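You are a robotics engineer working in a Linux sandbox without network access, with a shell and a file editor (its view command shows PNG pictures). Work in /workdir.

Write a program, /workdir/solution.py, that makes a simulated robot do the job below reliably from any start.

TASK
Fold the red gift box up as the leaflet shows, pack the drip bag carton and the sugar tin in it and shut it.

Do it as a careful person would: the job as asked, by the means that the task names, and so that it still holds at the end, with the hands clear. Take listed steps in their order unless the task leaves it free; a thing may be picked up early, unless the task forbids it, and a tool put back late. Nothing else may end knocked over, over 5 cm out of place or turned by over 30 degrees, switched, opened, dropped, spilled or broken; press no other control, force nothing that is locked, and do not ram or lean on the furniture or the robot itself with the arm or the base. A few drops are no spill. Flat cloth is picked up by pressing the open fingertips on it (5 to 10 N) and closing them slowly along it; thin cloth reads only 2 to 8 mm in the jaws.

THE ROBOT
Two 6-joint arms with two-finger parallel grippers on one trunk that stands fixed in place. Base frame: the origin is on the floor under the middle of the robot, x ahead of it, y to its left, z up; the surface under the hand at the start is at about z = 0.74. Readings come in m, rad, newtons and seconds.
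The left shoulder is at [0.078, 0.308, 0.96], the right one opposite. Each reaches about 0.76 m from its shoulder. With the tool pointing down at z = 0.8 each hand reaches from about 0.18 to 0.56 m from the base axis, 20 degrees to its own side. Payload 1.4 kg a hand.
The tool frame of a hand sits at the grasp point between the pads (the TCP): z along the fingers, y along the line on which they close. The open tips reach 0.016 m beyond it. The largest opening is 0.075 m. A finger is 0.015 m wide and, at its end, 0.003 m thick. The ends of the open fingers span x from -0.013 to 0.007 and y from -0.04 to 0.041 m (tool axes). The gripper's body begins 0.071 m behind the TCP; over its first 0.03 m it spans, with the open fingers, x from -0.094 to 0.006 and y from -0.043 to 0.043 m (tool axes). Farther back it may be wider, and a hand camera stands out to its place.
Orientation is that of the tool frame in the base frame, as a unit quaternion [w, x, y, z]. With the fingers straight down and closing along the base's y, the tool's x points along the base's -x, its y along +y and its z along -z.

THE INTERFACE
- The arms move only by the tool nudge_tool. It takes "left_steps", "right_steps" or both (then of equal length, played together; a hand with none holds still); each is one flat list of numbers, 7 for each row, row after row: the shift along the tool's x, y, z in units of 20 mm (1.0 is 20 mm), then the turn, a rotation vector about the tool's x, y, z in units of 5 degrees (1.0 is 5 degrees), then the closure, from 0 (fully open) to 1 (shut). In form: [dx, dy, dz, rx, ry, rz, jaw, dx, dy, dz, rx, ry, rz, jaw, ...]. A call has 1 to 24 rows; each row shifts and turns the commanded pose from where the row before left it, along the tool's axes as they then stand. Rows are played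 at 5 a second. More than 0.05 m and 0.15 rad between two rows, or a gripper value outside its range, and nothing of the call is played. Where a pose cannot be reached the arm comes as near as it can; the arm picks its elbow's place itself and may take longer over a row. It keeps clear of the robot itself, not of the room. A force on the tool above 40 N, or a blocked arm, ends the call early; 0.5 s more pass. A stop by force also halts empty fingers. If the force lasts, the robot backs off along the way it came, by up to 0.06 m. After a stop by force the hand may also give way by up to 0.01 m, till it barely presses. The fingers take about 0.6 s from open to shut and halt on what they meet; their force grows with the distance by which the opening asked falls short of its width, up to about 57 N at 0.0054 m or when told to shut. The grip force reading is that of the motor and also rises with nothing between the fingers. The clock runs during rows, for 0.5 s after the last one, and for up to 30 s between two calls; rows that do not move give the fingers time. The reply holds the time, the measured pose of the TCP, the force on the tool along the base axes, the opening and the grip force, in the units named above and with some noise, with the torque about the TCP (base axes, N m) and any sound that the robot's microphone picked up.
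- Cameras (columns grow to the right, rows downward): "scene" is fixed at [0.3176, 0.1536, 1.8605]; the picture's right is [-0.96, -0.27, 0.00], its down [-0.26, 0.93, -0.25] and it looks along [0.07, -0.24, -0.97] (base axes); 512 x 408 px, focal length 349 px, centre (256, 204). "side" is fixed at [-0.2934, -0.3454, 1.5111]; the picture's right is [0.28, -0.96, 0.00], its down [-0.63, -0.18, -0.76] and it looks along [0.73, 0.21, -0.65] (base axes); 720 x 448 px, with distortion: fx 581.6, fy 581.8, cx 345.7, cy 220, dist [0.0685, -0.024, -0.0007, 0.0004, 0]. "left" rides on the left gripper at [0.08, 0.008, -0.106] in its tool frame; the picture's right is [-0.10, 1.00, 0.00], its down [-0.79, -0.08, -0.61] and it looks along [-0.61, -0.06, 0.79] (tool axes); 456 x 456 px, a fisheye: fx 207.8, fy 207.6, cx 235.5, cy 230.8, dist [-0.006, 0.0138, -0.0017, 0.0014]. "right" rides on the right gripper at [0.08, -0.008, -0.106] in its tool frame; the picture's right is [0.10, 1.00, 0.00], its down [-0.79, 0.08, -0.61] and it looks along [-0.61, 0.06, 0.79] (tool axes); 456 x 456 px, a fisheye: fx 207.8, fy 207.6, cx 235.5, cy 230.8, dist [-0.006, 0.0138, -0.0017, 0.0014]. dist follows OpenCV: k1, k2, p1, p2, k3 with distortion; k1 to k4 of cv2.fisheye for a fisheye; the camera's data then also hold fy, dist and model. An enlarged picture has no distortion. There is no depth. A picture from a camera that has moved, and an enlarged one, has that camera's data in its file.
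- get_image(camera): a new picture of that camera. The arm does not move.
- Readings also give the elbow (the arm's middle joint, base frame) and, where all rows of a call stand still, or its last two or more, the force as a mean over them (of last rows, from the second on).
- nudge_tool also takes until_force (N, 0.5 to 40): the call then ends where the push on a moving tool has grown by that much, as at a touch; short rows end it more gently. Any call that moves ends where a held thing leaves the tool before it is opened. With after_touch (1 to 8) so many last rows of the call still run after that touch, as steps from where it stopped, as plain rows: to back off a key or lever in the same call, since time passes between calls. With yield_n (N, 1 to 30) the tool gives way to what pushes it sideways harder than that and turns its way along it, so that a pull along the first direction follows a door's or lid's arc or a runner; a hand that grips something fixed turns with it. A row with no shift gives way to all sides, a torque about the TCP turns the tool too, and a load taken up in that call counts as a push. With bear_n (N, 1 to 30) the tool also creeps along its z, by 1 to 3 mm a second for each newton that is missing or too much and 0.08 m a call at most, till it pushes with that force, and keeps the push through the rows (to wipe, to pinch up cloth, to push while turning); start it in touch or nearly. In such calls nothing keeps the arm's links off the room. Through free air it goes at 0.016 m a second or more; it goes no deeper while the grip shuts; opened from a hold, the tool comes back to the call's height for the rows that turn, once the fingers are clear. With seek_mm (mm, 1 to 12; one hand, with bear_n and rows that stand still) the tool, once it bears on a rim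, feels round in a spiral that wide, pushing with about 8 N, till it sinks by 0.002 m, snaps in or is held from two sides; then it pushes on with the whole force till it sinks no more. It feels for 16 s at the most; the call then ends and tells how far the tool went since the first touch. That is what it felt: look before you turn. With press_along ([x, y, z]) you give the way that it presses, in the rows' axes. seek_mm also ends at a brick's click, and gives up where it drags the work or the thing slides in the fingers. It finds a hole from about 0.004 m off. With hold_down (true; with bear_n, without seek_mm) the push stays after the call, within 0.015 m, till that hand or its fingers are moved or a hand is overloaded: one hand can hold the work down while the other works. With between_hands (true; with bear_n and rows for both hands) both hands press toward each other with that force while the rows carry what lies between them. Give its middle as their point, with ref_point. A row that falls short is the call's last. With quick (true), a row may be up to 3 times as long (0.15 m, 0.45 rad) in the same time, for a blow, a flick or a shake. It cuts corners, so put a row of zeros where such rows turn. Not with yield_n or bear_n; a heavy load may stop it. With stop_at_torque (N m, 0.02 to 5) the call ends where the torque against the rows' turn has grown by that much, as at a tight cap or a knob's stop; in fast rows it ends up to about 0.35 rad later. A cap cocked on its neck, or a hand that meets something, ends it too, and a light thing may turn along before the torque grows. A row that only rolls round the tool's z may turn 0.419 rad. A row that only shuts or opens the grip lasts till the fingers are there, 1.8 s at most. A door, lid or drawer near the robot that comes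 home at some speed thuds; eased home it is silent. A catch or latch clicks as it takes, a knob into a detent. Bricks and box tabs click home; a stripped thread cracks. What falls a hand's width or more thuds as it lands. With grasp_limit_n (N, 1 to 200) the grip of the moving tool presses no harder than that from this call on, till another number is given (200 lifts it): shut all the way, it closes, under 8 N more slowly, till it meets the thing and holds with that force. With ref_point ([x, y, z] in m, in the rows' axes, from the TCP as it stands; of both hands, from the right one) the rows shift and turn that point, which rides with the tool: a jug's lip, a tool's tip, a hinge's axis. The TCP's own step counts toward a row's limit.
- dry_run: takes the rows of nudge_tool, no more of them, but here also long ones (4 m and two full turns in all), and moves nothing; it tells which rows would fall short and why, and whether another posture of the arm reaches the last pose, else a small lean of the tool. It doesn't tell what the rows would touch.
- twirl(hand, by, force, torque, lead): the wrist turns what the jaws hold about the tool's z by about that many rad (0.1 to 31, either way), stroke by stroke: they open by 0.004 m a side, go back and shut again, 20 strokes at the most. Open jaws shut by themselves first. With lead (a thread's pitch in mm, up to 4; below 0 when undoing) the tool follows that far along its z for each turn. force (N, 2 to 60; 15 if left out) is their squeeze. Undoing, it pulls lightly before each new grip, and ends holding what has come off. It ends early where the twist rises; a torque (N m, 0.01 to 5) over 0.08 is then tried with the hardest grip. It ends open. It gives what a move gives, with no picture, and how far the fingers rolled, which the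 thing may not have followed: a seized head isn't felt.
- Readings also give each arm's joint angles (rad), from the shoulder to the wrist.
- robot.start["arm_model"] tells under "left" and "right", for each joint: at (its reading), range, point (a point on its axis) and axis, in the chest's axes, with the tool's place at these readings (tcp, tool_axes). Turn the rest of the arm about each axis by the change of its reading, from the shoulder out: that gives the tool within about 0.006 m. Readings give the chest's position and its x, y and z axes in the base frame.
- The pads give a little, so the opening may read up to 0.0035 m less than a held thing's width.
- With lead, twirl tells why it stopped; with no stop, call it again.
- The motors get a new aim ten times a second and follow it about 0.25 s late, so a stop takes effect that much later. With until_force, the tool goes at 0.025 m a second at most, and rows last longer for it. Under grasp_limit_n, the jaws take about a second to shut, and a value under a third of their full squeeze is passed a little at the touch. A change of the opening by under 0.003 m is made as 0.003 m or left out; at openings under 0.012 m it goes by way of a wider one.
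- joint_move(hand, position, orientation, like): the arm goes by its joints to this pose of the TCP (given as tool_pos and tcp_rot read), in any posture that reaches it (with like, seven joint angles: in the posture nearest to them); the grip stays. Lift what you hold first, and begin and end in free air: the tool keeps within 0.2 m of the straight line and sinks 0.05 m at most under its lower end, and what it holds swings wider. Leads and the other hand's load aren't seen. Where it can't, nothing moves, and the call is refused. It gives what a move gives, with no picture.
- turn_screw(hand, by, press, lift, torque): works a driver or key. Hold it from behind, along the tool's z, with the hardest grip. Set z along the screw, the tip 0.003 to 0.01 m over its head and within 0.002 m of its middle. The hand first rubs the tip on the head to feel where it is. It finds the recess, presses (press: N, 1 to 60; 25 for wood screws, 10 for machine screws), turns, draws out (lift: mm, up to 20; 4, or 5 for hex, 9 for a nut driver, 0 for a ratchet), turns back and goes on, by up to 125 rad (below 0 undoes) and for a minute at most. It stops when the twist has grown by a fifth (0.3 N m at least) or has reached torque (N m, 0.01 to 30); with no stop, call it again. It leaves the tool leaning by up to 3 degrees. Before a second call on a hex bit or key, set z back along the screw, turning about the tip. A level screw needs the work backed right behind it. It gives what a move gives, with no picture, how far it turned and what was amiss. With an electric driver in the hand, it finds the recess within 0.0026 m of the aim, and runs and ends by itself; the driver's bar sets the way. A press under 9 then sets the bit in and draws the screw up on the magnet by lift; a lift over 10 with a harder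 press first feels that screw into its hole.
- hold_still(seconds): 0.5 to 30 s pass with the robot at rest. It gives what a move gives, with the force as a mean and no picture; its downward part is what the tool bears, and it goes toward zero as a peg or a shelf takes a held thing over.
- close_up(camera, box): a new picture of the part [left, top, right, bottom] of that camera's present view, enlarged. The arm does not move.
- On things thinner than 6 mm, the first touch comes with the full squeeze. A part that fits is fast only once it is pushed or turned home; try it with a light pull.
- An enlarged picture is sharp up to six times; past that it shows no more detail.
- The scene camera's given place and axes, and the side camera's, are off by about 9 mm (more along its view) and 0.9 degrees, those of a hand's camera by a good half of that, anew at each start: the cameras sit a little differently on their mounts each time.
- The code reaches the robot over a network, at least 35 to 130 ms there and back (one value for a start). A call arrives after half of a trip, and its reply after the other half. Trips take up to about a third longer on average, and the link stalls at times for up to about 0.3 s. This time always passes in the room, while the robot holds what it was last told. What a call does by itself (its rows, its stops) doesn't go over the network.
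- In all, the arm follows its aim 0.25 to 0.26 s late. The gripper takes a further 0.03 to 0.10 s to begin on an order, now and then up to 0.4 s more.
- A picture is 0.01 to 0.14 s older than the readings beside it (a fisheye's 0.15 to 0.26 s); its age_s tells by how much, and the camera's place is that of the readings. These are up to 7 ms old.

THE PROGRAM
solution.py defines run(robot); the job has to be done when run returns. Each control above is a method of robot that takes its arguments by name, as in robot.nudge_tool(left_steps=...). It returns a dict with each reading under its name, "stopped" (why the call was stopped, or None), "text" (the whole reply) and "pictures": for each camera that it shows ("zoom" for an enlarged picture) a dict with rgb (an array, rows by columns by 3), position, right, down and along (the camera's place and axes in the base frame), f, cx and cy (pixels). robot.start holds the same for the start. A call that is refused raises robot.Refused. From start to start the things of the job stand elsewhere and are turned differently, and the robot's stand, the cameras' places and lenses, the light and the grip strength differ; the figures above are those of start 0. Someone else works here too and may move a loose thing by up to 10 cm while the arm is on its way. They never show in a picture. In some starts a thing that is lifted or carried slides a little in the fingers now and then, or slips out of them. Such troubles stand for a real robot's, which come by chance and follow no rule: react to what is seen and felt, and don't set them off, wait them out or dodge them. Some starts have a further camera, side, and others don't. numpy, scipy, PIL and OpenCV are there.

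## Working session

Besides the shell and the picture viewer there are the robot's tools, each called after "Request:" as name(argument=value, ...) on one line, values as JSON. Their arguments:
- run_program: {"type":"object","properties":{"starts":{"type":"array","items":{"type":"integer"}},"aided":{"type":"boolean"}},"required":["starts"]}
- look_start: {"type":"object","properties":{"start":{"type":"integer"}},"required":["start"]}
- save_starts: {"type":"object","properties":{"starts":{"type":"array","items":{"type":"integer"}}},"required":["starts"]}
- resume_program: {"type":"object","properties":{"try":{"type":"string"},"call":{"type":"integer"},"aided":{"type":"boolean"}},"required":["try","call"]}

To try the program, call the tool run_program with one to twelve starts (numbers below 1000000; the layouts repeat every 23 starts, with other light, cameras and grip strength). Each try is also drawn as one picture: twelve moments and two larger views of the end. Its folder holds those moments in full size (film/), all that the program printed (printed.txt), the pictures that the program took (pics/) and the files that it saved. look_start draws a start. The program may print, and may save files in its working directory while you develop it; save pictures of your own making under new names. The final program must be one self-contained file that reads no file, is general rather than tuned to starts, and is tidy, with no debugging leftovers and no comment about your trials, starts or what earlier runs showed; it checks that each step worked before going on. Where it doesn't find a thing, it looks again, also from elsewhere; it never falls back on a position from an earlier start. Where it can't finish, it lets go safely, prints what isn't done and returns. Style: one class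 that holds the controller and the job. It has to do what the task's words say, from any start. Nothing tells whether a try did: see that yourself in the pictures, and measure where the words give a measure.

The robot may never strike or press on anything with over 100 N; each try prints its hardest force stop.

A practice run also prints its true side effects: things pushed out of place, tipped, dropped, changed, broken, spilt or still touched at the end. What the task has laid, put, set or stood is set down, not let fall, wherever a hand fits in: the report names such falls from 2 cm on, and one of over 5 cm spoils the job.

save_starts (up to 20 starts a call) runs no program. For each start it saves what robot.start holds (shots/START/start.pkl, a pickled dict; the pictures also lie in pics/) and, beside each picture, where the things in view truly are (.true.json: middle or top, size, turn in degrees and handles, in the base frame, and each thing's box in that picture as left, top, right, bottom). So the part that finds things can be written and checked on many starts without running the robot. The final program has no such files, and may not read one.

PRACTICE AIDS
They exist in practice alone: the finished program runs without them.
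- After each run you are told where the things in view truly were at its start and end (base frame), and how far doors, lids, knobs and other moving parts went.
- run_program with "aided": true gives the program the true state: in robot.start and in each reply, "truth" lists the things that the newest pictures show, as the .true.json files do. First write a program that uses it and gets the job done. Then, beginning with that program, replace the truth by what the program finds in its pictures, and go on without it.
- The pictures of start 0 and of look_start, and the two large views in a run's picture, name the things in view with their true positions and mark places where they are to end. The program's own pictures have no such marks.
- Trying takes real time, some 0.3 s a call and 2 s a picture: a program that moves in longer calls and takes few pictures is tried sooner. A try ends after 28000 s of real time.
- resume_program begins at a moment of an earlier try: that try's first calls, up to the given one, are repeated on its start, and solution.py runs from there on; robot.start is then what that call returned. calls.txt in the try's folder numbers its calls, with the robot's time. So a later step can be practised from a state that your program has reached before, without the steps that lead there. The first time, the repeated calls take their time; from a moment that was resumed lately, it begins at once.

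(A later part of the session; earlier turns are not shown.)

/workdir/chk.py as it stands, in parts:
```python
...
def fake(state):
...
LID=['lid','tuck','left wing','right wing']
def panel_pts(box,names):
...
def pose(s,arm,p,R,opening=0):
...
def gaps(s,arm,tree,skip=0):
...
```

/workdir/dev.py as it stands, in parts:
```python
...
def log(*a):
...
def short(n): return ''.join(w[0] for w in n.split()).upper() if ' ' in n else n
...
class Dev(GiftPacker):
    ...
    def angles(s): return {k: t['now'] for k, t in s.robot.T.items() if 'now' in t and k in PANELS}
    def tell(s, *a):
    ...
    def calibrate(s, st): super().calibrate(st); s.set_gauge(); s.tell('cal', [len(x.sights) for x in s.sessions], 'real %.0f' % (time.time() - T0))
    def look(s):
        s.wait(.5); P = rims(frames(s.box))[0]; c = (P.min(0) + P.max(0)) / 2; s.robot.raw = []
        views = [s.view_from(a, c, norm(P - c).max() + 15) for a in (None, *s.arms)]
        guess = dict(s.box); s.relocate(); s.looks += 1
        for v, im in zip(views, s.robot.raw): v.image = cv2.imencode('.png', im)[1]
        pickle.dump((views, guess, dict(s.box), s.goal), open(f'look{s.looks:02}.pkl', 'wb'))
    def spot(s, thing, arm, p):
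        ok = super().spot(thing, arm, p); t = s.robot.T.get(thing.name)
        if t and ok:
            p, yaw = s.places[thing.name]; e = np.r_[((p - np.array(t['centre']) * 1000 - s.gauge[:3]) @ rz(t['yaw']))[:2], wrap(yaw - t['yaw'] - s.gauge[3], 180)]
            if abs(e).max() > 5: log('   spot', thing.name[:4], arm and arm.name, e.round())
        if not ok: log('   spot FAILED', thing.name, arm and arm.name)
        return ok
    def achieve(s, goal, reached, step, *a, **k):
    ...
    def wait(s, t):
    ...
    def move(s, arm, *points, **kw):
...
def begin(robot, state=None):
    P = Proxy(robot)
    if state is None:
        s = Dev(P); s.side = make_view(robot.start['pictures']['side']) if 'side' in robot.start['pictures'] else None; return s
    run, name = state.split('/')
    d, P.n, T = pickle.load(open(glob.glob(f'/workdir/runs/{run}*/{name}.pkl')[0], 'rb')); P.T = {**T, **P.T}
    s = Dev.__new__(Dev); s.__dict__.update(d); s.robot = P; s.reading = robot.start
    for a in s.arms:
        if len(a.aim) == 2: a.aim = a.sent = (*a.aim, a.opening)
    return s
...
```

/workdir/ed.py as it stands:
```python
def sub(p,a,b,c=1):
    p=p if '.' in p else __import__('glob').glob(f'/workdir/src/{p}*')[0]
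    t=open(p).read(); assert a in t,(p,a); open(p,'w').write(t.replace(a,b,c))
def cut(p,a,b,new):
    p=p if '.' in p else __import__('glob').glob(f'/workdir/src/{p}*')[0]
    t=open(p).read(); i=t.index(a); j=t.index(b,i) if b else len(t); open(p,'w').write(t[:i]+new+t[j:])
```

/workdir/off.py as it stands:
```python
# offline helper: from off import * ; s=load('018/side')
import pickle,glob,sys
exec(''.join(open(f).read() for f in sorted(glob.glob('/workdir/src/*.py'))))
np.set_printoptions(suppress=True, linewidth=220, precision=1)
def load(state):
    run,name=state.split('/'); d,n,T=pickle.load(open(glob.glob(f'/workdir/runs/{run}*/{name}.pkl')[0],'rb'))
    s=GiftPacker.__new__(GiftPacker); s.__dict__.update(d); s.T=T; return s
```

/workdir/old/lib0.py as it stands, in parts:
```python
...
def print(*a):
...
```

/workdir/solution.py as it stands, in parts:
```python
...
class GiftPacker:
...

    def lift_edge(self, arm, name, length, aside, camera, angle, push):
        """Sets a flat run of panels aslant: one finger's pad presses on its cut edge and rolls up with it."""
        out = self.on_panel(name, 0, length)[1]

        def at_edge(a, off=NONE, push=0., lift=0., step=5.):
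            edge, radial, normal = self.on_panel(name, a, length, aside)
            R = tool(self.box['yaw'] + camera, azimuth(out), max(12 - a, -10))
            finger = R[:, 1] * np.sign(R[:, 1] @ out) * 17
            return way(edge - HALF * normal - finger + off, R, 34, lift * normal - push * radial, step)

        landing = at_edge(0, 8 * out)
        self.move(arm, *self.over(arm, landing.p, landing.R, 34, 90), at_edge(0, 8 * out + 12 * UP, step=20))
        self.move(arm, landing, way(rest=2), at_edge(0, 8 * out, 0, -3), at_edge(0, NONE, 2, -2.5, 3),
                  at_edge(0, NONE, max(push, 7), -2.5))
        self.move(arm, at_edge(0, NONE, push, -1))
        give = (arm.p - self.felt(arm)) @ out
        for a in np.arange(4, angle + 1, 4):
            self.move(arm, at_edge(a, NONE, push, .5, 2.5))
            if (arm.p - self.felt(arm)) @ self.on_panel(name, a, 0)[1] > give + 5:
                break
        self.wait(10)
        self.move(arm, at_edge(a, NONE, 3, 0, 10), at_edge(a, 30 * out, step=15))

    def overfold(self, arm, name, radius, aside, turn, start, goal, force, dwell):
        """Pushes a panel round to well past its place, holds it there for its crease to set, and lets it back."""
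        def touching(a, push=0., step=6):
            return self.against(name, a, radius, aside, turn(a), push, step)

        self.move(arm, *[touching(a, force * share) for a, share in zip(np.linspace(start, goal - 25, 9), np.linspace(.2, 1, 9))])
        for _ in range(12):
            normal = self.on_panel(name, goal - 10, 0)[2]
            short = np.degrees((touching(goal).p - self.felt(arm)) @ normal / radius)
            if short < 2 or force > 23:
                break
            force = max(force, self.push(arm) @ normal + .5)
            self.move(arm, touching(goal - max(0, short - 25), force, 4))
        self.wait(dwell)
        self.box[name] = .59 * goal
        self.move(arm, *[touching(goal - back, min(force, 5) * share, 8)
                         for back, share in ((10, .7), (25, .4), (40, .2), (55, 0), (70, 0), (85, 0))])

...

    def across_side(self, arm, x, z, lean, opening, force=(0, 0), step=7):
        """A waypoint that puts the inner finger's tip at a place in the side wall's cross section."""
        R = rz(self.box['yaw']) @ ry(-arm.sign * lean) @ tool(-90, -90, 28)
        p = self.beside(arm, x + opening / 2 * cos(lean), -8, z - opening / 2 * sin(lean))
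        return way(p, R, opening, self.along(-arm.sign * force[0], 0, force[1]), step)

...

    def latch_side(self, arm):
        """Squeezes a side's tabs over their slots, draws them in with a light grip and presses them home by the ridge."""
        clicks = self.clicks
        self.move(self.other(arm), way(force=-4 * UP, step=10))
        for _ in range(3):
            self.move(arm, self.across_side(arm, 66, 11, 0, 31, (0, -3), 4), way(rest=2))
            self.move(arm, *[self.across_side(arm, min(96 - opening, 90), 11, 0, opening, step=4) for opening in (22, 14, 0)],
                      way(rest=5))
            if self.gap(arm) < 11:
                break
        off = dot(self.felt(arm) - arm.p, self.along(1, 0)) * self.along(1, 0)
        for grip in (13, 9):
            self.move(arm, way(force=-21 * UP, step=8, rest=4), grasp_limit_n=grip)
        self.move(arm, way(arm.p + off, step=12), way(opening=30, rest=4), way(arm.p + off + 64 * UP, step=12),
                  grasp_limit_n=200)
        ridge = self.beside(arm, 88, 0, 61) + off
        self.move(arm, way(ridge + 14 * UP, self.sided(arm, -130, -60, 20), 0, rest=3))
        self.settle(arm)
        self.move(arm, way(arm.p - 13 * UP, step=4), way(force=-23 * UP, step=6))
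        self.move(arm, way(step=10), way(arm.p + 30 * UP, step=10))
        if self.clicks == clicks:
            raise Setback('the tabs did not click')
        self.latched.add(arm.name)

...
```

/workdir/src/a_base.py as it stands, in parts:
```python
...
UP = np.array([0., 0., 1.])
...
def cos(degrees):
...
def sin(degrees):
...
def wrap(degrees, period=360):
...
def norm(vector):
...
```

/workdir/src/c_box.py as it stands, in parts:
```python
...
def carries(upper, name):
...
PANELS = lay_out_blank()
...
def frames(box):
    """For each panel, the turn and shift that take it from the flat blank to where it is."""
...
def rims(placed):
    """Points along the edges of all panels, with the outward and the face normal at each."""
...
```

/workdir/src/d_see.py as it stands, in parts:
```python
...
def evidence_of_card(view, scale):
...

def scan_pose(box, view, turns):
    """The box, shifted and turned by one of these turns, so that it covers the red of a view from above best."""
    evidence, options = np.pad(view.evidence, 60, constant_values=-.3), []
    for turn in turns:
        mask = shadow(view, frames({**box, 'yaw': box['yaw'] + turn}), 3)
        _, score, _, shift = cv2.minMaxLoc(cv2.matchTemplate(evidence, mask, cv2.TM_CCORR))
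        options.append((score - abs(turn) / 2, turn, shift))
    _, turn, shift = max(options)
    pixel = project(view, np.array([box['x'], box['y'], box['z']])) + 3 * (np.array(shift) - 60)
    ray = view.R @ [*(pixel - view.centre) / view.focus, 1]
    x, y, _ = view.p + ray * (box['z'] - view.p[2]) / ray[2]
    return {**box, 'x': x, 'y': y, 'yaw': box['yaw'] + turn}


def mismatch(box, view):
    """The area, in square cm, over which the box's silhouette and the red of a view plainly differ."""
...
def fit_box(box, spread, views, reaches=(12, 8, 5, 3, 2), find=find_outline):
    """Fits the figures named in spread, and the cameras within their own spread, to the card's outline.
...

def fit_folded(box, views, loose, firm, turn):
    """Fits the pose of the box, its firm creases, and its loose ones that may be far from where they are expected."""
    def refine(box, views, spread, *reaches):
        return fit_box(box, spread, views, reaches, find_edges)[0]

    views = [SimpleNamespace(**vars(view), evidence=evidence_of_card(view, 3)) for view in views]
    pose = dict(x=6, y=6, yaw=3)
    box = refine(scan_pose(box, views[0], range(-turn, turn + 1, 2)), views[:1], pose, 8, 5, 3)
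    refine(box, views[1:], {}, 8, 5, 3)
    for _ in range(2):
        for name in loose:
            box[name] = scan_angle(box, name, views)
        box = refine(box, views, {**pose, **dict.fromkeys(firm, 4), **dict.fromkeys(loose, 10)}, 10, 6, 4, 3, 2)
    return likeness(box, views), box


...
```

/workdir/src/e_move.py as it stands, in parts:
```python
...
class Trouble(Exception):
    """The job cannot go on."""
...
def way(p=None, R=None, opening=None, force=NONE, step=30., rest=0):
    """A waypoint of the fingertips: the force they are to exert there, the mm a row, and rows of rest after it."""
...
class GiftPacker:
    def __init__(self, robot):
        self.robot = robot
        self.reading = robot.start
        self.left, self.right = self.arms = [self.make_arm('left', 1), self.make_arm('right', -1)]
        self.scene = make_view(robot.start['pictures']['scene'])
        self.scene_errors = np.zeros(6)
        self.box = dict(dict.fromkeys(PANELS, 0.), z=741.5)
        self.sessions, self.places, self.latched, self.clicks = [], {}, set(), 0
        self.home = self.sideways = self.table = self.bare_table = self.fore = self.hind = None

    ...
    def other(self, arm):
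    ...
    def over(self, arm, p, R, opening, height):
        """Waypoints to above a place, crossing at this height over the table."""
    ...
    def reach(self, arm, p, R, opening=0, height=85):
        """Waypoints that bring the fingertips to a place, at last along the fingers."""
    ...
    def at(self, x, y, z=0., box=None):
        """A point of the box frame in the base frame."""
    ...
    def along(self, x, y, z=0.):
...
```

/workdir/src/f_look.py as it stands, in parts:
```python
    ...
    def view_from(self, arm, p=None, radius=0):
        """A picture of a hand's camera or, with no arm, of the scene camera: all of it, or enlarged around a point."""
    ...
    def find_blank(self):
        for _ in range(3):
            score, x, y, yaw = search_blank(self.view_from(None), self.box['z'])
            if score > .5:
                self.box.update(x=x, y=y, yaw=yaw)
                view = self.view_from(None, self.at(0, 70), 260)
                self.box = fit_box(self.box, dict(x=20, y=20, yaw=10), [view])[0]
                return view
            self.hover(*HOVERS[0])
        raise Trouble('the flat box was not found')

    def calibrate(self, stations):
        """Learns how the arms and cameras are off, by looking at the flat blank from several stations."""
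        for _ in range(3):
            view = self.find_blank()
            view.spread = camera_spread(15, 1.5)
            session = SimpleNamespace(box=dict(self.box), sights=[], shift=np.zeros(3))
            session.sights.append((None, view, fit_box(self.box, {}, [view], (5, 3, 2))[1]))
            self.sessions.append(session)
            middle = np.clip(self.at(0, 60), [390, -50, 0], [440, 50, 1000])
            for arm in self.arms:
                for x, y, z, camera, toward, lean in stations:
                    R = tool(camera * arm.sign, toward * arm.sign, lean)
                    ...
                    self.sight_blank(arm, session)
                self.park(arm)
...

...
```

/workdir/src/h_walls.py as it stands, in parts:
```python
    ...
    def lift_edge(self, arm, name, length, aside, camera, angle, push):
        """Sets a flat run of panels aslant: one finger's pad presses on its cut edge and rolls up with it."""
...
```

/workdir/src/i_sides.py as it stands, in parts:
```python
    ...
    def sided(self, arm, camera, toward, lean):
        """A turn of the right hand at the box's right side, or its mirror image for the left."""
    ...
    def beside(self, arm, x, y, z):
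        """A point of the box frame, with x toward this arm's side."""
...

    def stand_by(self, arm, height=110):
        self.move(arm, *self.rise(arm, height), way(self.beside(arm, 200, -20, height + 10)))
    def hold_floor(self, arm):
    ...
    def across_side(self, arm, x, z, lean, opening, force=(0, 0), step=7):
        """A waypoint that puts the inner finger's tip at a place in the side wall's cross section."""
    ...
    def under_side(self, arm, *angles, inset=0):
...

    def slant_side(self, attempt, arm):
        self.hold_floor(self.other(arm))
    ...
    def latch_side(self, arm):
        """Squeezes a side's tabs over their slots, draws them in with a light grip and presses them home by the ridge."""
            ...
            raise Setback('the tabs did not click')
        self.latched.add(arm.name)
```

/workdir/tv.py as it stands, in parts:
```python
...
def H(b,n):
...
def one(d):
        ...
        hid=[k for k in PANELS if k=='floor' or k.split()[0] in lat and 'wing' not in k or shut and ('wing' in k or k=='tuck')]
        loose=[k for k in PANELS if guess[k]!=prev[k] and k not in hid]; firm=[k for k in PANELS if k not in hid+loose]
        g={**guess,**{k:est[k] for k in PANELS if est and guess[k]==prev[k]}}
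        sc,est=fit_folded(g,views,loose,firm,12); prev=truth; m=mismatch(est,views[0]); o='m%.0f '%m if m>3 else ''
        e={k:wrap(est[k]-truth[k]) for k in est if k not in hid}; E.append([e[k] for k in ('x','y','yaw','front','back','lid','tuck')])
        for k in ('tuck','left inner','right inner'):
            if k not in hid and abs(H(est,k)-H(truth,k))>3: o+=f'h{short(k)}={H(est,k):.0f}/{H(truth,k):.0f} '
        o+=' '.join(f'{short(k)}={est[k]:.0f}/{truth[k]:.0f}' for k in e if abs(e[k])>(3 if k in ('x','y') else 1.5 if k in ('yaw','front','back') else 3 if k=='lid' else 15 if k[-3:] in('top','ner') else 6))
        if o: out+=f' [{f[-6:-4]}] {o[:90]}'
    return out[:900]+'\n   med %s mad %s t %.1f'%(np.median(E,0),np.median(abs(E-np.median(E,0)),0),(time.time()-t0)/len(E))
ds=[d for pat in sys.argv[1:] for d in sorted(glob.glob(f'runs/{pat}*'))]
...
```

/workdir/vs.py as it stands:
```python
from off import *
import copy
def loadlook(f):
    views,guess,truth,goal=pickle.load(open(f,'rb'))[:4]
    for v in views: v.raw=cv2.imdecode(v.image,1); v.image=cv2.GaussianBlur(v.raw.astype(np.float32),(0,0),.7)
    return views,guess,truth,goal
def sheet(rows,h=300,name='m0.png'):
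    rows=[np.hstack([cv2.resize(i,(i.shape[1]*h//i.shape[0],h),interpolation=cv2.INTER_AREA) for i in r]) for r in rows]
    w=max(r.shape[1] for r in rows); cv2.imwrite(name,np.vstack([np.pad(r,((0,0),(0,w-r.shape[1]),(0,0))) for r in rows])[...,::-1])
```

```bash
cd /workdir && sed -i "s/E.append(\[e\[k\] for/E.append([e.get(k,0) for/; 1i import os; os.environ['OMP_NUM_THREADS']=os.environ['OPENBLAS_NUM_THREADS']='1'" tv.py; python tv.py 071_start4 071_start50
```

```text
46: [01] front=2/-0 [21] back=91/89 [22] back=93/91 lid=88/91
   med [ 0.7  0.8  0.1  0.  -0.1 -0.5  0.8] mad [0.3 0.3 0.2 0.2 0.3 0.5 0.9] t 0.8
48: [01] front=-2/-0 [23] lid=88/91
   med [ 1.  -0.4  0.2 -0.5  0.3 -0.4  0. ] mad [0.4 0.3 0.2 0.1 0.2 0.5 0.5] t 0.7
49: [02] hRI=-3/0  [03] hRI=-3/0  [04] hRI=-4/0 
   med [-0.7  0.   0.3  0.2  0.1 -0.2  0.4] mad [0.4 0.1 0.2 0.1 0.1 0.3 0.7] t 0.7
50: [01] front=-2/-0 [09] hRI=-3/0  [10] hRI=-3/0  [19] back=92/90 [21] lid=88/91
   med [-0.1 -0.4  0.3 -0.3  0.5 -0.5  0.5] mad [0.2 0.2 0.2 0.2 0.3 0.5 0.4] t 0.8
```

```bash
cd /workdir && python tv.py 071_start5[2-9] 071_start6 | cut -c1-600
```

```text
52: [17] m10  [18] m9  [19] m11  [21] lid=88/91
   med [-0.6 -0.3  0.3 -0.2  0.3 -0.5  1. ] mad [0.2 0.3 0.2 0.2 0.5 0.3 1.4] t 0.7
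53: [05] back=90/91 [14] LT=25/5 LI=2/23 [15] LBE=99/90 [16] hLI=74/89 LT=33/4
   med [-0.6 -0.3  0.4  0.4 -0.6  0.3 -0. ] mad [0.3 0.2 0.1 0.1 0.3 0.3 0.7] t 0.8
55: [01] front=-2/-0 [19] back=92/90 [20] back=92/90 lid=1/4 [22] lid=88/91
   med [ 0.1 -0.5 -0.2  0.  -0.4  0.5 -0.1] mad [0.2 0.2 0.2 0.3 0.9 1.1 0.6] t 0.7
56: [01] front=-2/-0 [08] hRI=-3/0  [09] hRI=-4/0  [10] hRI=-4/0 
   med [ 0.  -0.1 -0.4 -0.2  0.5 -0.8  1.8] mad [0.1 0.4 0.3 0.3 0.2 0.4 0.8] t 0.6
60: [03] m3  [04] m4  [06] hRI=-3/0  [09] hRI=-3/0  [19] back=92/90 [20] back=92/90 [22] back=93/91 lid=88/91
   med [ 0.2  0.3 -0.2 -0.2  0.1 -0.4  0.8] mad [0.2 0.3 0.3 0.2 0.2 0.3 0.6] t 0.7
67: [12] RI=-2/15 [22] back=93/91 lid=88/91
   med [ 1.   0.4 -0.5  0.  -0.3  0.  -1. ] mad [0.6 0.3 0.2 0.3 0.6 0.7 0.6] t 0.7
```

```bash
cd /workdir && python - <<'E'
from ed import *
sub('tv.py',"        loose=[k for k in PANELS if guess","        if os.environ.get('NH'): hid=['floor']\n        loose=[k for k in PANELS if guess")
sub('tv.py',"        sc,est=fit_folded(g,views,loose,firm,12); ","        sc,est=fit_folded({**g,**{k:prev[k] for k in loose}} if os.environ.get('PREV') else g,views,loose,firm,12)\n        if os.environ.get('ALL'): sc,est=fit_folded(est,views,[k for k in PANELS if k not in hid],[],12)\n        ")
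sub('tv.py',"else 1.5 if k in ('yaw','front','back') else 3 if","else 2.6 if k in ('yaw','front','back') else 4 if")
sub('tv.py',"H(truth,k))>3","H(truth,k))>4.5")
sub('tv.py',"return out[:900]+","return out[:500]+' t %.1f'%((time.time()-t0)/len(E))\n    ")
E
NH=1 python tv.py 071_start46 071_start53 071_start55 071_start6; NH=1 ALL=1 python tv.py 071_start46 071_start53 071_start55 071_start6; PREV=1 python tv.py 071_start46 071_start55
```

```text
46: [22] htuck=11/3 tuck=114/88 t 0.8
53: [14] LT=25/5 LI=2/23 [15] hLI=75/69 LBE=99/90 LT=87/34 LI=17/79 [16] LT=79/4 LI=10/84 t 0.8
55: [11] RO=81/90 [12] RO=81/90 [13] LBE=96/90 RO=81/90 [14] LBE=96/90 RO=82/90 RT=109/94 [15] LBE=96/90 RO=82/90 RT=109/94 [16] LBE=96/90 RO=82/90 RT=110/94 [17] RFE=96/90 RO=82/90 RT=110/94 [18] RFE=96/90 RO=82/90 RT=111/94 [19] RFE=96/90 RO=82/90 RT=113/94 [20] RO=83/90 RT=114/94 [21] LBE=96/90 RO=82/90 RT=115/94 [22] htuck=8/3 tuck=99/88 RO=83/90 RT=115/94 t 0.8
60: [03] m3  [04] m4  [17] RBE=83/90 [22] htuck=15/3 tuck=123/88 t 0.8
67: [12] RI=-2/15 [22] htuck=15/3 tuck=123/88 t 0.8
46: [13] RFE=96/90 [14] RFE=96/90 [15] LFE=97/90 RFE=96/90 [16] LFE=97/90 RFE=96/90 [17] LFE=97/90 [18] LFE=97/90 LBE=80/90 RFE=96/90 [19] LFE=97/90 RFE=96/90 RBE=80/90 [20] LFE=97/90 LBE=82/90 RFE=96/90 RBE=79/90 [21] LFE=97/90 LBE=82/90 RFE=96/90 RBE=79/90 [22] htuck=11/3 tuck=114/88 LFE=96/90 t 7.5
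53: [06] LBE=-56/-42 RBE=-56/-42 [07] RBE=-53/-42 [12] RT=21/6 [13] RFE=100/90 RBE=97/90 [14] LT=22/5 LI=5/23 RFE=101/90 RBE=97/90 [15] hLI=75/69 LT=87/34 LI=17/79 RFE=97/90 RBE=97/90 RT=111/94 [16] LT=79/4 LI=11/84 RFE=99/90 RBE=99/90 [17] RBE=98/90 [18] RBE=98/90 t 7.1
55: [01] LBE=-7/0 [06] LBE=-55/-42 [11] RO=82/90 RT=109/94 [12] RT=115/94 [13] LBE=98/90 RT=120/94 RI=65/86 [14] LBE=96/90 RT=124/94 RI=60/86 [15] LBE=96/90 RT=126/94 RI=59/86 [16] RT=126/94 RI=59/86 [17] RT=123/94 RI=62/86 [18] RT=121/94 RI=64/86 [19] RT=122/94 RI=64/86 [20] RT=123/94 RI=63/86 [21] RT=123/94 RI=63/86 [22] htuck=9/3 tuck=102/88 LBE=96/90 RFE=102/90 RBE=103/90 RT=121/94 RI=65/86 t 7.5
60: [03] m3  [04] m3  [12] RFE=96/90 RT=109/94 [13] RFE=97/90 RT=114/94 [14] LFE=97/90 LBE=97/90 RFE=98/90 RBE=98/90 RT=118/94 RI=68/86 [15] LFE=97/90 LBE=97/90 RFE=98/90 RBE=98/90 RT=119/94 RI=67/86 [16] LFE=97/90 LBE=98/90 RFE=102/90 RBE=98/90 RT=120/94 RI=66/86 [17] LFE=98/90 LBE=99/90 RFE=97/90 RBE=98/90 RT=119/94 RI=68/86 [18] LFE=97/90 RBE=99/90 RT=121/93 RI=65/86 [19] LFE=97/90 RFE=99/90 RBE=98/90 RT=119/93 RI=67/86 [20] LFE=97/90 RBE=97/90 RT=114/93 [21] LFE=97/90 RFE=96/90 RBE=99/90 RT= t 7.5
67: [06] m4 LBE=-56/-42 RBE=-54/-42 [07] m3 RBE=-55/-42 [12] RT=17/1 RI=-4/15 [13] RFE=82/90 RBE=101/90 [14] LI=-8/8 RFE=82/90 RBE=99/90 [15] LBE=97/90 RFE=81/90 RBE=100/90 [16] LFE=96/90 LBE=97/90 RFE=81/90 RBE=99/90 [17] LFE=97/90 LBE=97/90 RFE=81/90 RBE=99/90 [18] LFE=97/90 LBE=97/90 RFE=81/90 RBE=98/90 [19] LBE=96/90 RFE=82/90 RBE=97/90 [20] LFE=96/90 LBE=96/90 RFE=82/90 RBE=99/90 [21] LFE=97/90 LBE=36/90 RFE=82/90 RBE=101/90 [22] htuck=15/3 tuck=123/88 RBE=105/90 t 7.3
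46: t 0.8
55: [05] m27 htuck=198/189 back=61/91 lid=8/-34 RBE=95/-42 [06] m41 htuck=197/179 back=61/85 lid=7/-35 RBE=95/-42 [07] m33 htuck=181/170 back=56/81 lid=2/-35 RBE=96/-42 [08] m8 htuck=160/147 back=52/71 lid=-4/-35 [09] m5 htuck=189/184 back=75/88 lid=-14/-34 tuck=-9/-1 LW=8/0 RW=7/-1 [10] back=80/88 lid=-21/-34 tuck=-9/-1 [11] back=85/88 lid=-29/-34 [17] m111 lid=-11/4 LW=-9/95 x=372/419 y=9/4 [18] m6 back=95/90 lid=-4/4 LW=-10/95 [19] m5 lid=0/4 LW=-11/95 [20] m5 LW=-11/95 [21] m32 back=98/89 li t 0.7
```

```bash
cd /workdir && cat > t4.py <<'E'
from chk import *
import itertools
s=fake('071_start53/c407'); s.box.update(x=410,y=0,yaw=-90); a,o=s.left,s.right
w=s.across_side(a,87,11,0,10); pose(s,a,w.p,w.R,10); out=[]
s.box.update({'left outer':90,'left top':90,'left inner':90})
tree=panel_pts(s.box,LID+['back','front','right outer'])
for Y,cam,tw,lean in itertools.product((26,36,-40),(-150,-110,-70,-15,30),(-50,-30,-10),(40,52,64)):
    m=pose(s,o,s.beside(a,88,Y,62),s.sided(o,cam,tw,lean))
    if m<3: continue
    g=gaps(s,o,tree,25); out.append((-min(g[2],g[0]*2,g[3]),(Y,cam,tw,lean),round(m),g,round(o.q[2],2)))
for x in sorted(out)[:10]: print(x)
E
python t4.py
```

```text
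(-2, (26, -110, -10, 64), 46, (1, 47, 7, 140), np.float64(1.81))
(-2, (26, -70, -10, 64), 48, (1, 51, 7, 152), np.float64(1.8))
(-1, (26, -150, -30, 64), 12, (1, 24, 1, 113), np.float64(2.11))
(-1, (26, -110, -30, 64), 40, (3, 61, 1, 108), np.float64(2.06))
(-1, (36, -150, -30, 52), 16, (1, 49, 1, 146), np.float64(1.98))
(-1, (36, -110, -30, 52), 56, (3, 71, 1, 122), np.float64(1.88))
(-1, (36, -70, -30, 64), 46, (4, 31, 1, 138), np.float64(2.01))
(0, (-40, -150, -50, 40), 13, (17, 70, 0, 63), np.float64(2.13))
(0, (-40, -150, -50, 52), 14, (12, 66, 0, 43), np.float64(2.31))
(0, (-40, -150, -50, 64), 15, (3, 47, 0, 15), np.float64(2.41))
```

```bash
cd /workdir && sed -n 1,60p body.py | cut -c1-220
```

```text
import numpy as np
from scipy.spatial import ConvexHull, cKDTree
def boxv(lo,hi): return np.array([[x,y,z] for x in(lo[0],hi[0]) for y in(lo[1],hi[1]) for z in(lo[2],hi[2])],float)
def cyl(a,b,r,n=10):
    a=np.array(a,float);b=np.array(b,float);d=(b-a)/np.linalg.norm(b-a);u=np.cross(d,[.3,.5,.81]);u/=np.linalg.norm(u);v=np.cross(d,u)
    t=np.arange(n)*2*np.pi/n;c=r*(np.outer(np.cos(t),u)+np.outer(np.sin(t),v));return np.r_[a+c,b+c]
# finger sections: z, xmin, xmax, thickness (mm)
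FS=[(16,-6,6,2.5),(-12,-28,6,7),(-45,-56,6,19),(-58,-90,6,23),(-66,-92,6,23)]
def hand_parts(opening,side=1):
    P={}
    for s in(-1,1):
        for i in range(len(FS)-1):
            P[f'f{i}{s:+d}']=np.array([[x,s*(opening/2+y),z] for z,a,b,t in FS[i:i+2] for x in(a,b) for y in(0,t)],float)
    w=opening/2+22
    P['slide']=boxv((-92,-w,-72),(6,w,-66))
    P['plate']=boxv((-94,-43,-90),(6,43,-71))
    P['motor']=cyl((-44,0,-90),(-44,0,-200),30)
    P['bx']=boxv((-92,-15,-113),(-72,15,-90))
    P['stalk']=boxv((-15,-6+8*side,-129),(80,6+8*side,-118))
    P['cam']=boxv((74,-12+8*side,-131),(103,12+8*side,-101))
    return P
def arm_parts(P,A):
    P=P*1000
    return {'upper':cyl(P[1],P[2],38),'fore':cyl(P[2]+0.25*(P[3]-P[2])+60*np.cross(P[3]-P[2],A[2])/252*.75,P[3],34),
            'j4':cyl(P[3]-36*A[3],P[3]+36*A[3],33),'j5':cyl(P[4]-5*np.sign(A[4]@(P[4]-P[5]))*A[4],P[4]+58*np.sign(A[4]@(P[4]-P[5]))*A[4],33)}
def surf(V,step=5):
    H=ConvexHull(V); out=[V]
    for t in H.simplices:
        a,b,c=V[t]; n=int(max(np.linalg.norm(a-b),np.linalg.norm(a-c),np.linalg.norm(b-c))/step)+1
        i,j=np.mgrid[:n+1,:n+1]; m=i+j<=n
        out.append(a+np.outer(i[m]/n,b-a)+np.outer(j[m]/n,c-a))
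    X=np.vstack(out); _,k=np.unique(np.round(X/(step*.7)).astype(int),axis=0,return_index=True); return X[np.sort(k)]
_c={}
def hand_pts(opening,side):
    k=(round(opening),side)
    if k not in _c:
        P=hand_parts(k[0],side); S=[(n,surf(v,2.5 if n[0]=='f' else 5)) for n,v in P.items()]
        _c[k]=(np.vstack([s for n,s in S]),np.concatenate([[n]*len(s) for n,s in S]))
    return _c[k]
def all_pts(arm,q,opening,side):
    p,R,P,A=arm.fk(q); X,N=hand_pts(opening,side); X=[X@R.T+p*1000]; N=[N]
    for n,v in arm_parts(P,A).items():
        a,b=v[:10],v[10:]; s=np.vstack([a+(b-a)*t for t in np.linspace(0,1,12)]+[a.mean(0)[None],b.mean(0)[None]]); X.append(s); N.append([n]*len(s))
    return np.vstack(X),np.concatenate(N)
def plate_dist(X,N):
    m=N!='upper'; d=np.linalg.norm(np.maximum(np.maximum([-60,-400,850]-X[m],X[m]-[170,400,893]),0),axis=1); i=d.argmin(); return d[i],N[m][i]
def pair_dist(a,b):
    d,j=cKDTree(a[0]).query(b[0][::3],distance_upper_bound=80); i=d.argmin()
    return (d[i],a[1][j[i]],b[1][::3][i]) if np.isfinite(d[i]) else (80,'','')
```

```bash
cd /workdir && for d in runs/068_start{28,31,36,44} runs/071*; do echo -n "${d:14}: "; awk '/^>>/{on=($2=="slant_side"||$2=="fold_side"); if(on) printf " %s%s",substr($2,1,1),$3} on&&/dwell/{for(i=1;i<=NF;i++) if($i~/^[LR][ITO]=/) printf " %s",substr($i,2)} on&&/HEARD/{printf "*"}' $d/log.txt | sed 's/=//g'; echo; done
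```

```text
28:  s I17 T21 f I31 O88 T98* s I2 T8 f I30 O88 T98*
31:  s I17 T20 f I33 O88 T98 s I-2 T2 s1 I16 T29 f I26 O89 T98 I106
36:  s I-1 T3 s1 I16 T23 f I29 O89 T98 s I-2 T4 s1 I12 T20 s2 I6 T13 f I23 O90 T99*
44:  s T4 s1 I19 T27 f I39 O87 T88 s I17 T24 f I30 O88 T98 I108
46:  s I22 T23 f I27 O88 T99* s I24 T15 f I36 O90 T99*
48:  s I21 T18 f I27 O90 T99* s I4 s1 I25 T16 f I39 O86 T87*
49: 
50:  s I20 T15 f I27 O88 T98* s I22 T16 f I32 O90 T99*
52:  s I24 T14 s1 I16 T4 f I35 O88 T98* s I30 T16 f I34 O88 T98*
53:  s I5 s1 I23 O13 T18 f I35 O88 T98* s I46 T16 f I129 O88 T14 f1 I140 O76 T-26 f2 I132 O71 T-16 f3
55:  s I19 T16 f I29 O89 T98* s I28 T16 f I35 O89 T98*
56:  s I20 T16 f I32 O88 T98* s I20 T17 f I34 O88 T94*
60:  s I23 T15 f I30 O88 T98* s I20 T16 f I36 O88 T92*
67:  s I22 T14 s1 I31 O11 T15 f I35 O88 T98* s I21 T15 f I37 O89 T99*
```

```bash
cd /workdir && for r in 068_start28 071_start46; do python - <<E
t=open('/workdir/runs/$r/solution.py').read()
open('/tmp/$r.txt','w').write(t[t.index('def lift_edge'):t.index('def overfold')]+t[t.index('def across_side'):t.index('def latch_side')])
E
done; diff /tmp/068_start28.txt /tmp/071_start46.txt
```

```text
37c37
<         self.lift_edge(arm, f'{arm.name} outer', 123, -40, -90, 28, 7 + attempt)
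---
>         self.lift_edge(arm, f'{arm.name} outer', 123, -40, -90, 28, 8.2 + attempt)
44d43
<         self.latch_side(arm)
45a45
>         self.latch_side(arm)
```

```bash
cd /workdir
python - <<'E'
from ed import *
cut('i_','    def slant_side','    def latch_side','''    def over_side(self, arm, angle, radius, push, draw=0):
        """A waypoint that bends a side's upper part to this slope, about the top of its upright outer wall."""
        x, z = 93 + radius * cos(angle) + 2 * sin(angle), 59 + radius * sin(angle) - 2 * cos(angle)
        lean, above = np.interp(angle, [180, 220, 245], [38, 24, 8]), angle < 180
        force = (draw * cos(angle) - push * sin(angle)) * above, push * cos(angle) + draw * sin(angle)
        return self.across_side(arm, x, z, lean, max((99 - x) / cos(lean), 50 * above), force, 5)

    def curl(self, arm):
        return self.box[f'{arm.name} top'] + self.box[f'{arm.name} inner']

    def slant_side(self, attempt, arm):
        self.hold_floor(self.other(arm))
        self.lift_edge(arm, f'{arm.name} outer', 123, -40, -90, 28, 8.2 + attempt)
        self.expect(arm, top=5, inner=8)

    def fold_side(self, attempt, arm):
        self.hold_floor(self.other(arm))
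        if self.box[f'{arm.name} outer'] < 30:
            self.raise_side(arm)
        if self.curl(arm) < 60:
            self.curl_side(arm)
        else:
            self.right_side(arm)
        self.expect(arm, outer=51, top=55, inner=63)
        self.move(arm, *[self.over_side(arm, angle, 25, 5.7) for angle in (191, 206, 220)])
        self.wait(8)
        self.move(arm, *[self.over_side(arm, angle, radius, 4, 2) for angle, radius in ((225, 32), (235, 36), (245, 36))])
        self.latch_side(arm)

    def raise_side(self, arm):
        """Scoops a slanting side up. It springs back half way."""
        above = self.across_side(arm, 235, 20, 38, 0, step=20)
        self.move(arm, *self.over(arm, above.p, above.R, 0, 70), above)
        self.move(arm, self.across_side(arm, 235, 6, 38, 0, step=12), self.across_side(arm, 208, 6, 38, 0, step=5),
                  *self.under_side(arm, 10, 20, 35, 50, 65, 80, 92, 100, 80, 60, 45, 35))
        self.expect(arm, outer=48)

    def curl_side(self, arm):
        """Pushes a side upright and bends it over the ears.

        Where its inner crease has proved the softer one, the crease below that is broken first, by a firm push near it.
        """
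        start = self.under_side(arm, 30)[0]
        if norm(arm.p - start.p) > 30:
            self.move(arm, *self.reach(arm, start.p + self.along(-40 * arm.sign, 0), start.R), start)
        if self.curl(arm) > 18:
            self.move(self.other(arm), way(force=self.along(-3 * arm.sign, 0, -22), step=10))
            self.move(arm, *self.under_side(arm, 35, 50, 65, 80, 92, inset=25),
                      *[self.over_side(arm, angle, 13, 12) for angle in (105, 120, 135)])
            self.wait(5)
            self.move(arm, *self.under_side(arm, 90, 70, 50, 35, inset=25))
            self.move(self.other(arm), way(force=-15 * UP, step=10))
        self.move(arm, *self.under_side(arm, 35, 50, 65, 80, 92, inset=13))
        self.move(arm, *[self.over_side(arm, angle, 25, push) for angle, push in np.linspace((105, 2), (177, 4.5), 6)])

    def right_side(self, arm):
        """Pushes a curled side upright with the outer finger, while the inner finger passes over it."""
        points = [self.across_side(arm, 96 + 48 * cos(angle) - 60 * cos(38), 48 * sin(angle) + 60 * sin(38), 38, 60)
                  for angle in (32, 45, 60, 75, 90)]
        self.move(arm, *self.reach(arm, points[0].p, points[0].R, 60), *points)

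''')
sub('i_','''        self.latched.add(arm.name)
''','''        self.latched.add(arm.name)
        self.expect(arm, outer=90, top=90, inner=90, front_ear=90, back_ear=90)
''')
sub('i_','''    def stand_by''','''    def expect(self, arm, **angles):
        self.box.update({f'{arm.name} {name}'.replace('_', ' '): angle for name, angle in angles.items()})

    def stand_by''')
sub('e_','''self.fore = self.hind = None''','''self.fore = self.hind = self.seen = None''')
sub('f_','''    def calibrate(self''','''    def look(self):
        """Finds anew where the box is and how far its creases are folded, whether or not the last step has worked."""
        def fit(guess, loose):
            shut = guess['back'] + guess['lid'] > 170
            free = [name for name in list(PANELS)[1:]
                    if not (shut if carries('lid', PANELS[name].parent) else name.split()[0] in self.latched)]
            return fit_folded(guess, views, [name for name in free if name in loose], free)

        def views_around(box):
            points = rims(frames(box))[0]
            middle = (points.min(0) + points.max(0)) / 2
            return [self.view_from(arm, middle, max(norm(points - middle).max(), 150) + 25) for arm in (None, *self.arms)]

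        self.wait(.5)
        loose = [name for name in PANELS if self.box[name] != self.seen[name]]
        guesses = [{**self.box, **{name: self.box[name] + share * (self.seen[name] - self.box[name]) for name in loose}}
                   for share in (0, .5, 1)]
        for _ in range(3):
            views = views_around(guesses[0])
            _, box = max((fit(guess, loose) for guess in guesses), key=lambda result: result[0])
            odd = mismatch(box, views[0])
            if odd < 5:
                break
            overview = self.view_from(None, self.at(0, 0), 450)
            guesses, loose = [scan_pose(guess, overview, 90) for guess in (box, self.box, self.seen)], PANELS
        if odd > 60:
            raise Trouble('the box was not found')
        self.box, self.seen = box, dict(box)

    def calibrate(self''')
sub('f_','''                self.box = fit_box(self.box, dict(x=20, y=20, yaw=10), [view])[0]
''','''                self.box = fit_box(self.box, dict(x=20, y=20, yaw=10), [view])[0]
                self.seen = dict(self.box)
''')
cut('d_','def scan_pose','    for turn in turns','''def scan_pose(box, view, most):
    """The box, shifted and turned by up to so much, so that it covers the red of a view from above best."""
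    evidence, options = np.pad(evidence_of_card(view, 3), 60, constant_values=-.3), []
''')
sub('d_','for turn in turns:','for turn in range(-most, most + 1, 2):')
sub('d_','''def fit_folded(box, views, loose, firm, turn):
    """Fits the pose of the box, its firm creases, and its loose ones that may be far from where they are expected."""''','''def fit_folded(box, views, loose, free):
    """Fits the pose of the box and its free creases. The loose ones may be far from where they are expected."""''')
sub('d_','range(-turn, turn + 1, 2)), views[:1]','20), views[:1]')
sub('d_','dict.fromkeys(firm, 4)','dict.fromkeys(free, 4)')
cut('dev.py','    def look(s):','    def spot','''    def view_from(s, *a):
        v = super().view_from(*a); w = copy.copy(v); w.image = cv2.imencode('.png', s.robot.raw[-1])[1]; s.robot.views = getattr(s.robot, '__dict__').get('views', [])[-11:] + [w]; return v
    def look(s):
        s.robot.views = []; guess = dict(s.box); seen = s.seen = getattr(s, 'seen', None) or dict(s.box); s.looks += 1
        try: super().look()
        finally:
            b = s.robot.T.get('red gift box'); truth = dict(s.box); n = len(s.robot.views); o = f'views={n} ' if n > 3 else ''
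            if b:
                x, y, _ = np.array(b['centre']) * 1000 + s.gauge[:3]; truth.update(s.angles(), x=x, y=y, yaw=b['yaw'] + s.gauge[3])
                o += ' '.join(f'{short(k)}={s.box[k]:.0f}/{truth[k]:.0f}' for k in truth if abs(wrap(s.box[k] - truth[k])) > dict(x=3, y=3, yaw=2, front=2.6, back=2.6, lid=4).get(k, 25 if k[-3:] in ('top', 'ner') else 12 if 'wing' in k else 7))
            else: o += '%.0f,%.0f,%.0f ' % (s.box['x'], s.box['y'], s.box['yaw']) + ' '.join(f'{short(k)}={s.box[k]:.0f}' for k in PANELS if abs(s.box[k] - seen[k]) > 2.5)
            if o: log('  LOOK', o)
            pickle.dump((s.robot.views[-3:], guess, truth, s.goal, seen), open(f'look{s.looks:02}.pkl', 'wb'))
''')
sub('dev.py',"s.reading = robot.start\n","s.reading = robot.start; s.seen = dict(s.box)\n")
E
./mk - <<'E'
def main(robot):
    s=begin(robot,'071_start53/c407'); a=s.left
    s.achieve('f',lambda:'left' in s.latched,s.fold_side,a,attempts=1); s.tell('end')
E
```

```text
(no output)
```

Request:
resume_program(try="071_start53", call=407, aided=true)

```text
start 53: the program ran to its end; ended at 1143 s after 37 calls; force stops 1, the hardest at 40 N; side effects: none; picture: runs/073_start53/film.png
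truly, at the start (base frame, m): red gift box middle [0.482, -0.034, 0.74], turned -168.0 degrees; drip bag carton middle [0.461, 0.22, 0.748], turned -179.0 degrees; red gift box inside top [0.483, -0.038, 0.742], turned -168.0 degrees; sugar tin middle [0.384, -0.451, 0.748], turned -155.0 degrees; red gift box right lid wing middle [0.415, -0.218, 0.74], turned to 0.0 degrees (shut 90.0, open 0.0); red gift box right back ear middle [0.388, -0.138, 0.74], turned to 0.0 degrees (shut 90.0, open 0.0); red gift box right front ear middle [0.354, 0.023, 0.74], turned to -0.0 degrees (shut 90.0, open 0.0); red gift box right inner wall middle [0.298, -0.073, 0.74], turned to 0.0 degrees (shut 90.0, open 0.0); red gift box right wall top middle [0.329, -0.066, 0.74], turned to 0.0 degrees (shut 90.0, open 0.0); red gift box right outer wall middle [0.361, -0.06, 0.74], turned to -0.0 degrees (shut 90.0, open 0.0); red gift box lid middle [0.516, -0.196, 0.74], turned to -0.0 degrees (shut 90.0, open 0.0); red gift box back wall middle [0.499, -0.116, 0.74], turned to -0.0 degrees (shut 90.0, open 0.0); red gift box front wall middle [0.464, 0.047, 0.74], turned to 0.0 degrees (shut 90.0, open 0.0); red gift box tuck flap middle [0.532, -0.272, 0.74], turned to -0.0 degrees (shut 90.0, open 0.0); red gift box left lid wing middle [0.618, -0.175, 0.74], turned to 0.0 degrees (shut 90.0, open 0.0); red gift box left back ear middle [0.61, -0.091, 0.74], turned to 0.0 degrees (shut 90.0, open 0.0)
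truly, at the end (base frame, m): red gift box middle [0.415, -0.005, 0.74], turned -91.0 degrees; drip bag carton middle [0.459, 0.359, 0.748], turned -179.0 degrees; red gift box inside top [0.419, -0.005, 0.742], turned -91.0 degrees; sugar tin middle [0.384, -0.451, 0.748], turned -155.0 degrees; red gift box left wall top middle [0.417, 0.126, 0.79], turned to 33.0 degrees (shut 90.0, open 0.0); red gift box left inner wall middle [0.417, 0.099, 0.801], turned to 80.3 degrees (shut 90.0, open 0.0); red gift box right lid wing middle [0.5, -0.11, 0.842], turned to 0.1 degrees (shut 90.0, open 0.0); red gift box right wall top middle [0.414, -0.095, 0.799], turned to 93.7 degrees (shut 90.0, open 0.0); red gift box left lid wing middle [0.503, 0.097, 0.842], turned to 0.0 degrees (shut 90.0, open 0.0); red gift box left outer wall middle [0.417, 0.107, 0.763], turned to 50.5 degrees (shut 90.0, open 0.0); red gift box right front ear middle [0.383, -0.095, 0.769], turned to 89.5 degrees (shut 90.0, open 0.0); red gift box right outer wall middle [0.414, -0.098, 0.77], turned to 89.5 degrees (shut 90.0, open 0.0); red gift box left front ear middle [0.385, 0.087, 0.769], turned to 87.3 degrees (shut 90.0, open 0.0); red gift box right inner wall middle [0.414, -0.091, 0.77], turned to 85.6 degrees (shut 90.0, open 0.0); red gift box right back ear middle [0.445, -0.095, 0.769], turned to 89.5 degrees (shut 90.0, open 0.0); red gift box left back ear middle [0.447, 0.085, 0.769], turned to 89.6 degrees (shut 90.0, open 0.0)
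truly, parts that move: red gift box right lid wing turns from 90 (shut) to 0 (open) degrees: 0 at the start, 0 to 0.1 on the way, 0.1 at the end; red gift box right back ear turns from 90 (shut) to 0 (open) degrees: 0 at the start, -75 to 152.6 on the way, 89.5 at the end; red gift box right front ear turns from 90 (shut) to 0 (open) degrees: -0 at the start, -30.1 to 157.3 on the way, 89.5 at the end; red gift box right inner wall turns from 90 (shut) to 0 (open) degrees: 0 at the start, 0 to 110.9 on the way, 85.6 at the end; red gift box right wall top turns from 90 (shut) to 0 (open) degrees: 0 at the start, -0.3 to 98.2 on the way, 93.7 at the end; red gift box right outer wall turns from 90 (shut) to 0 (open) degrees: -0 at the start, -0.1 to 90 on the way, 89.5 at the end; red gift box lid turns from 90 (shut) to 0 (open) degrees: -0 at the start, -63.9 to 27.3 on the way, -34.5 at the end; red gift box back wall turns from 90 (shut) to 0 (open) degrees: -0 at the start, -0.2 to 160 on the way, 88.7 at the end
f: the tabs did not click
```

```bash
cd /workdir && ./L
```

```text
[407] LI=23 LT=5
>> fold_side 
[415] dwell LFE=90 LI=64 LO=90 LT=18
[421] dwell LBE=89 LI=124 LO=87 LT=15
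 LOOK LBE=100/90
Traceback (most recent call last):
 File "solution.py", line 1769, in run
 File "solution.py", line 1776, in main
 File "solution.py", line 1729, in achieve
 File "solution.py", line 1576, in achieve
<run_path>.Trouble: f failed 1 times
```

```bash
cd /workdir; ./mk - <<'E'
def main(robot):
    s=begin(robot,'071_start53/c407'); arm=a=s.left
    s.hold_floor(s.right); s.raise_side(a)
    s.move(s.right, way(force=s.along(-4,0,-25), step=10))
    s.move(a,*s.under_side(a,35,50,65,80,92,inset=34)); s.verbose=True
    s.move(a,s.across_side(a,95,62,38,50,(-3,0),5))
    for f in (8,12,16,20,23):
        s.move(a,s.across_side(a,94,62,38,50,(-f,-f*.15),5))
    s.verbose=False
    s.view_from(a,a.p,40); s.view_from(s.right,a.p,50)
    s.wait(8)
E
```

```text
(no output)
```

Request:
resume_program(try="071_start53", call=407, aided=true)

```text
start 53: the program ran to its end; ended at 1079 s after 16 calls; force stops 0; side effects: gift box is still touched; gift box left side is still touched; gift box left inner is still touched; picture: runs/074_start53/film.png
truly, at the start (base frame, m): red gift box middle [0.482, -0.034, 0.74], turned -168.0 degrees; drip bag carton middle [0.461, 0.22, 0.748], turned -179.0 degrees; red gift box inside top [0.483, -0.038, 0.742], turned -168.0 degrees; sugar tin middle [0.384, -0.451, 0.748], turned -155.0 degrees; red gift box right lid wing middle [0.415, -0.218, 0.74], turned to 0.0 degrees (shut 90.0, open 0.0); red gift box right back ear middle [0.388, -0.138, 0.74], turned to 0.0 degrees (shut 90.0, open 0.0); red gift box right front ear middle [0.354, 0.023, 0.74], turned to -0.0 degrees (shut 90.0, open 0.0); red gift box right inner wall middle [0.298, -0.073, 0.74], turned to 0.0 degrees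 (shut 90.0, open 0.0); red gift box right wall top middle [0.329, -0.066, 0.74], turned to 0.0 degrees (shut 90.0, open 0.0); red gift box right outer wall middle [0.361, -0.06, 0.74], turned to -0.0 degrees (shut 90.0, open 0.0); red gift box lid middle [0.516, -0.196, 0.74], turned to -0.0 degrees (shut 90.0, open 0.0); red gift box back wall middle [0.499, -0.116, 0.74], turned to -0.0 degrees (shut 90.0, open 0.0); red gift box front wall middle [0.464, 0.047, 0.74], turned to 0.0 degrees (shut 90.0, open 0.0); red gift box tuck flap middle [0.532, -0.272, 0.74], turned to -0.0 degrees (shut 90.0, open 0.0); red gift box left lid wing middle [0.618, -0.175, 0.74], turned to 0.0 degrees (shut 90.0, open 0.0); red gift box left back ear middle [0.61, -0.091, 0.74], turned to 0.0 degrees (shut 90.0, open 0.0)
truly, at the end (base frame, m): red gift box middle [0.415, -0.006, 0.74], turned -88.0 degrees; drip bag carton middle [0.459, 0.359, 0.748], turned -179.0 degrees; sugar tin middle [0.384, -0.451, 0.748], turned -155.0 degrees; red gift box left wall top middle [0.412, 0.085, 0.803], turned to 23.5 degrees (shut 90.0, open 0.0); red gift box left inner wall middle [0.413, 0.058, 0.819], turned to 38.4 degrees (shut 90.0, open 0.0); red gift box right inner wall middle [0.417, -0.093, 0.77], turned to 85.6 degrees (shut 90.0, open 0.0); red gift box left front ear middle [0.38, 0.077, 0.769], turned to 105.4 degrees (shut 90.0, open 0.0); red gift box right outer wall middle [0.417, -0.1, 0.77], turned to 89.5 degrees (shut 90.0, open 0.0); red gift box left outer wall middle [0.412, 0.087, 0.77], turned to 90.9 degrees (shut 90.0, open 0.0); red gift box right wall top middle [0.417, -0.096, 0.799], turned to 93.7 degrees (shut 90.0, open 0.0); red gift box back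 wall middle [0.47, -0.005, 0.77], turned to 88.1 degrees (shut 90.0, open 0.0); red gift box left back ear middle [0.444, 0.078, 0.769], turned to 105.9 degrees (shut 90.0, open 0.0); red gift box front wall middle [0.36, -0.008, 0.77], turned to 88.1 degrees (shut 90.0, open 0.0); red gift box left lid wing middle [0.499, 0.1, 0.842], turned to 0.0 degrees (shut 90.0, open 0.0); red gift box lid middle [0.502, -0.004, 0.842], turned to -34.6 degrees (shut 90.0, open 0.0); red gift box right lid wing middle [0.505, -0.107, 0.842], turned to 0.1 degrees (shut 90.0, open 0.0)
truly, parts that move: red gift box right lid wing turns from 90 (shut) to 0 (open) degrees: 0 at the start, 0 to 0.1 on the way, 0.1 at the end; red gift box right back ear turns from 90 (shut) to 0 (open) degrees: 0 at the start, 0 to 0 on the way, 0 at the end; red gift box right front ear turns from 90 (shut) to 0 (open) degrees: -0 at the start, -0 to 89.5 on the way, 89.5 at the end; red gift box right inner wall turns from 90 (shut) to 0 (open) degrees: 0 at the start, 0 to 85.6 on the way, 85.6 at the end; red gift box right wall top turns from 90 (shut) to 0 (open) degrees: 0 at the start, 0 to 93.7 on the way, 93.7 at the end; red gift box right outer wall turns from 90 (shut) to 0 (open) degrees: -0 at the start, -0 to 89.5 on the way, 89.5 at the end; red gift box lid turns from 90 (shut) to 0 (open) degrees: -0 at the start, -34.6 to -0 on the way, -34.6 at the end; red gift box back wall turns from 90 (shut) to 0 (open) degrees: -0 at the start, -0 to 88.1 on the way, 88.1 at the end
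```

```bash
cd /workdir && ./L; python mont.py - 2 400 'pics/*zoom.png' -2:
```

```text
[415] l [-115 -8 47] e[0 4 4] F[5 1 -3] o50 LFE=91 LI=23 LO=90 LT=9
[416] l [-114 -8 47] e[0 4 4] F[9 1 -4] o50 LFE=99 LT=13
[417] l [-114 -8 47] e[2 3 5] F[13 1 -4] o50 LBE=109 LFE=107 LT=16
[418] l [-114 -8 47] e[40 -12 20] F[3 -2 3] o51 dbox [2 -1 -1 1 0] LBE=106 LFE=105 LI=38 LT=24
[419] l [-114 -8 47] e[41 -13 20] F[7 -2 2] o51 
[420] l [-114 -8 47] e[42 -13 21] F[9 -3 2] o51 
[423] dwell dbox [2 -1 -1 2 0] 
runs/074_start53 2
```

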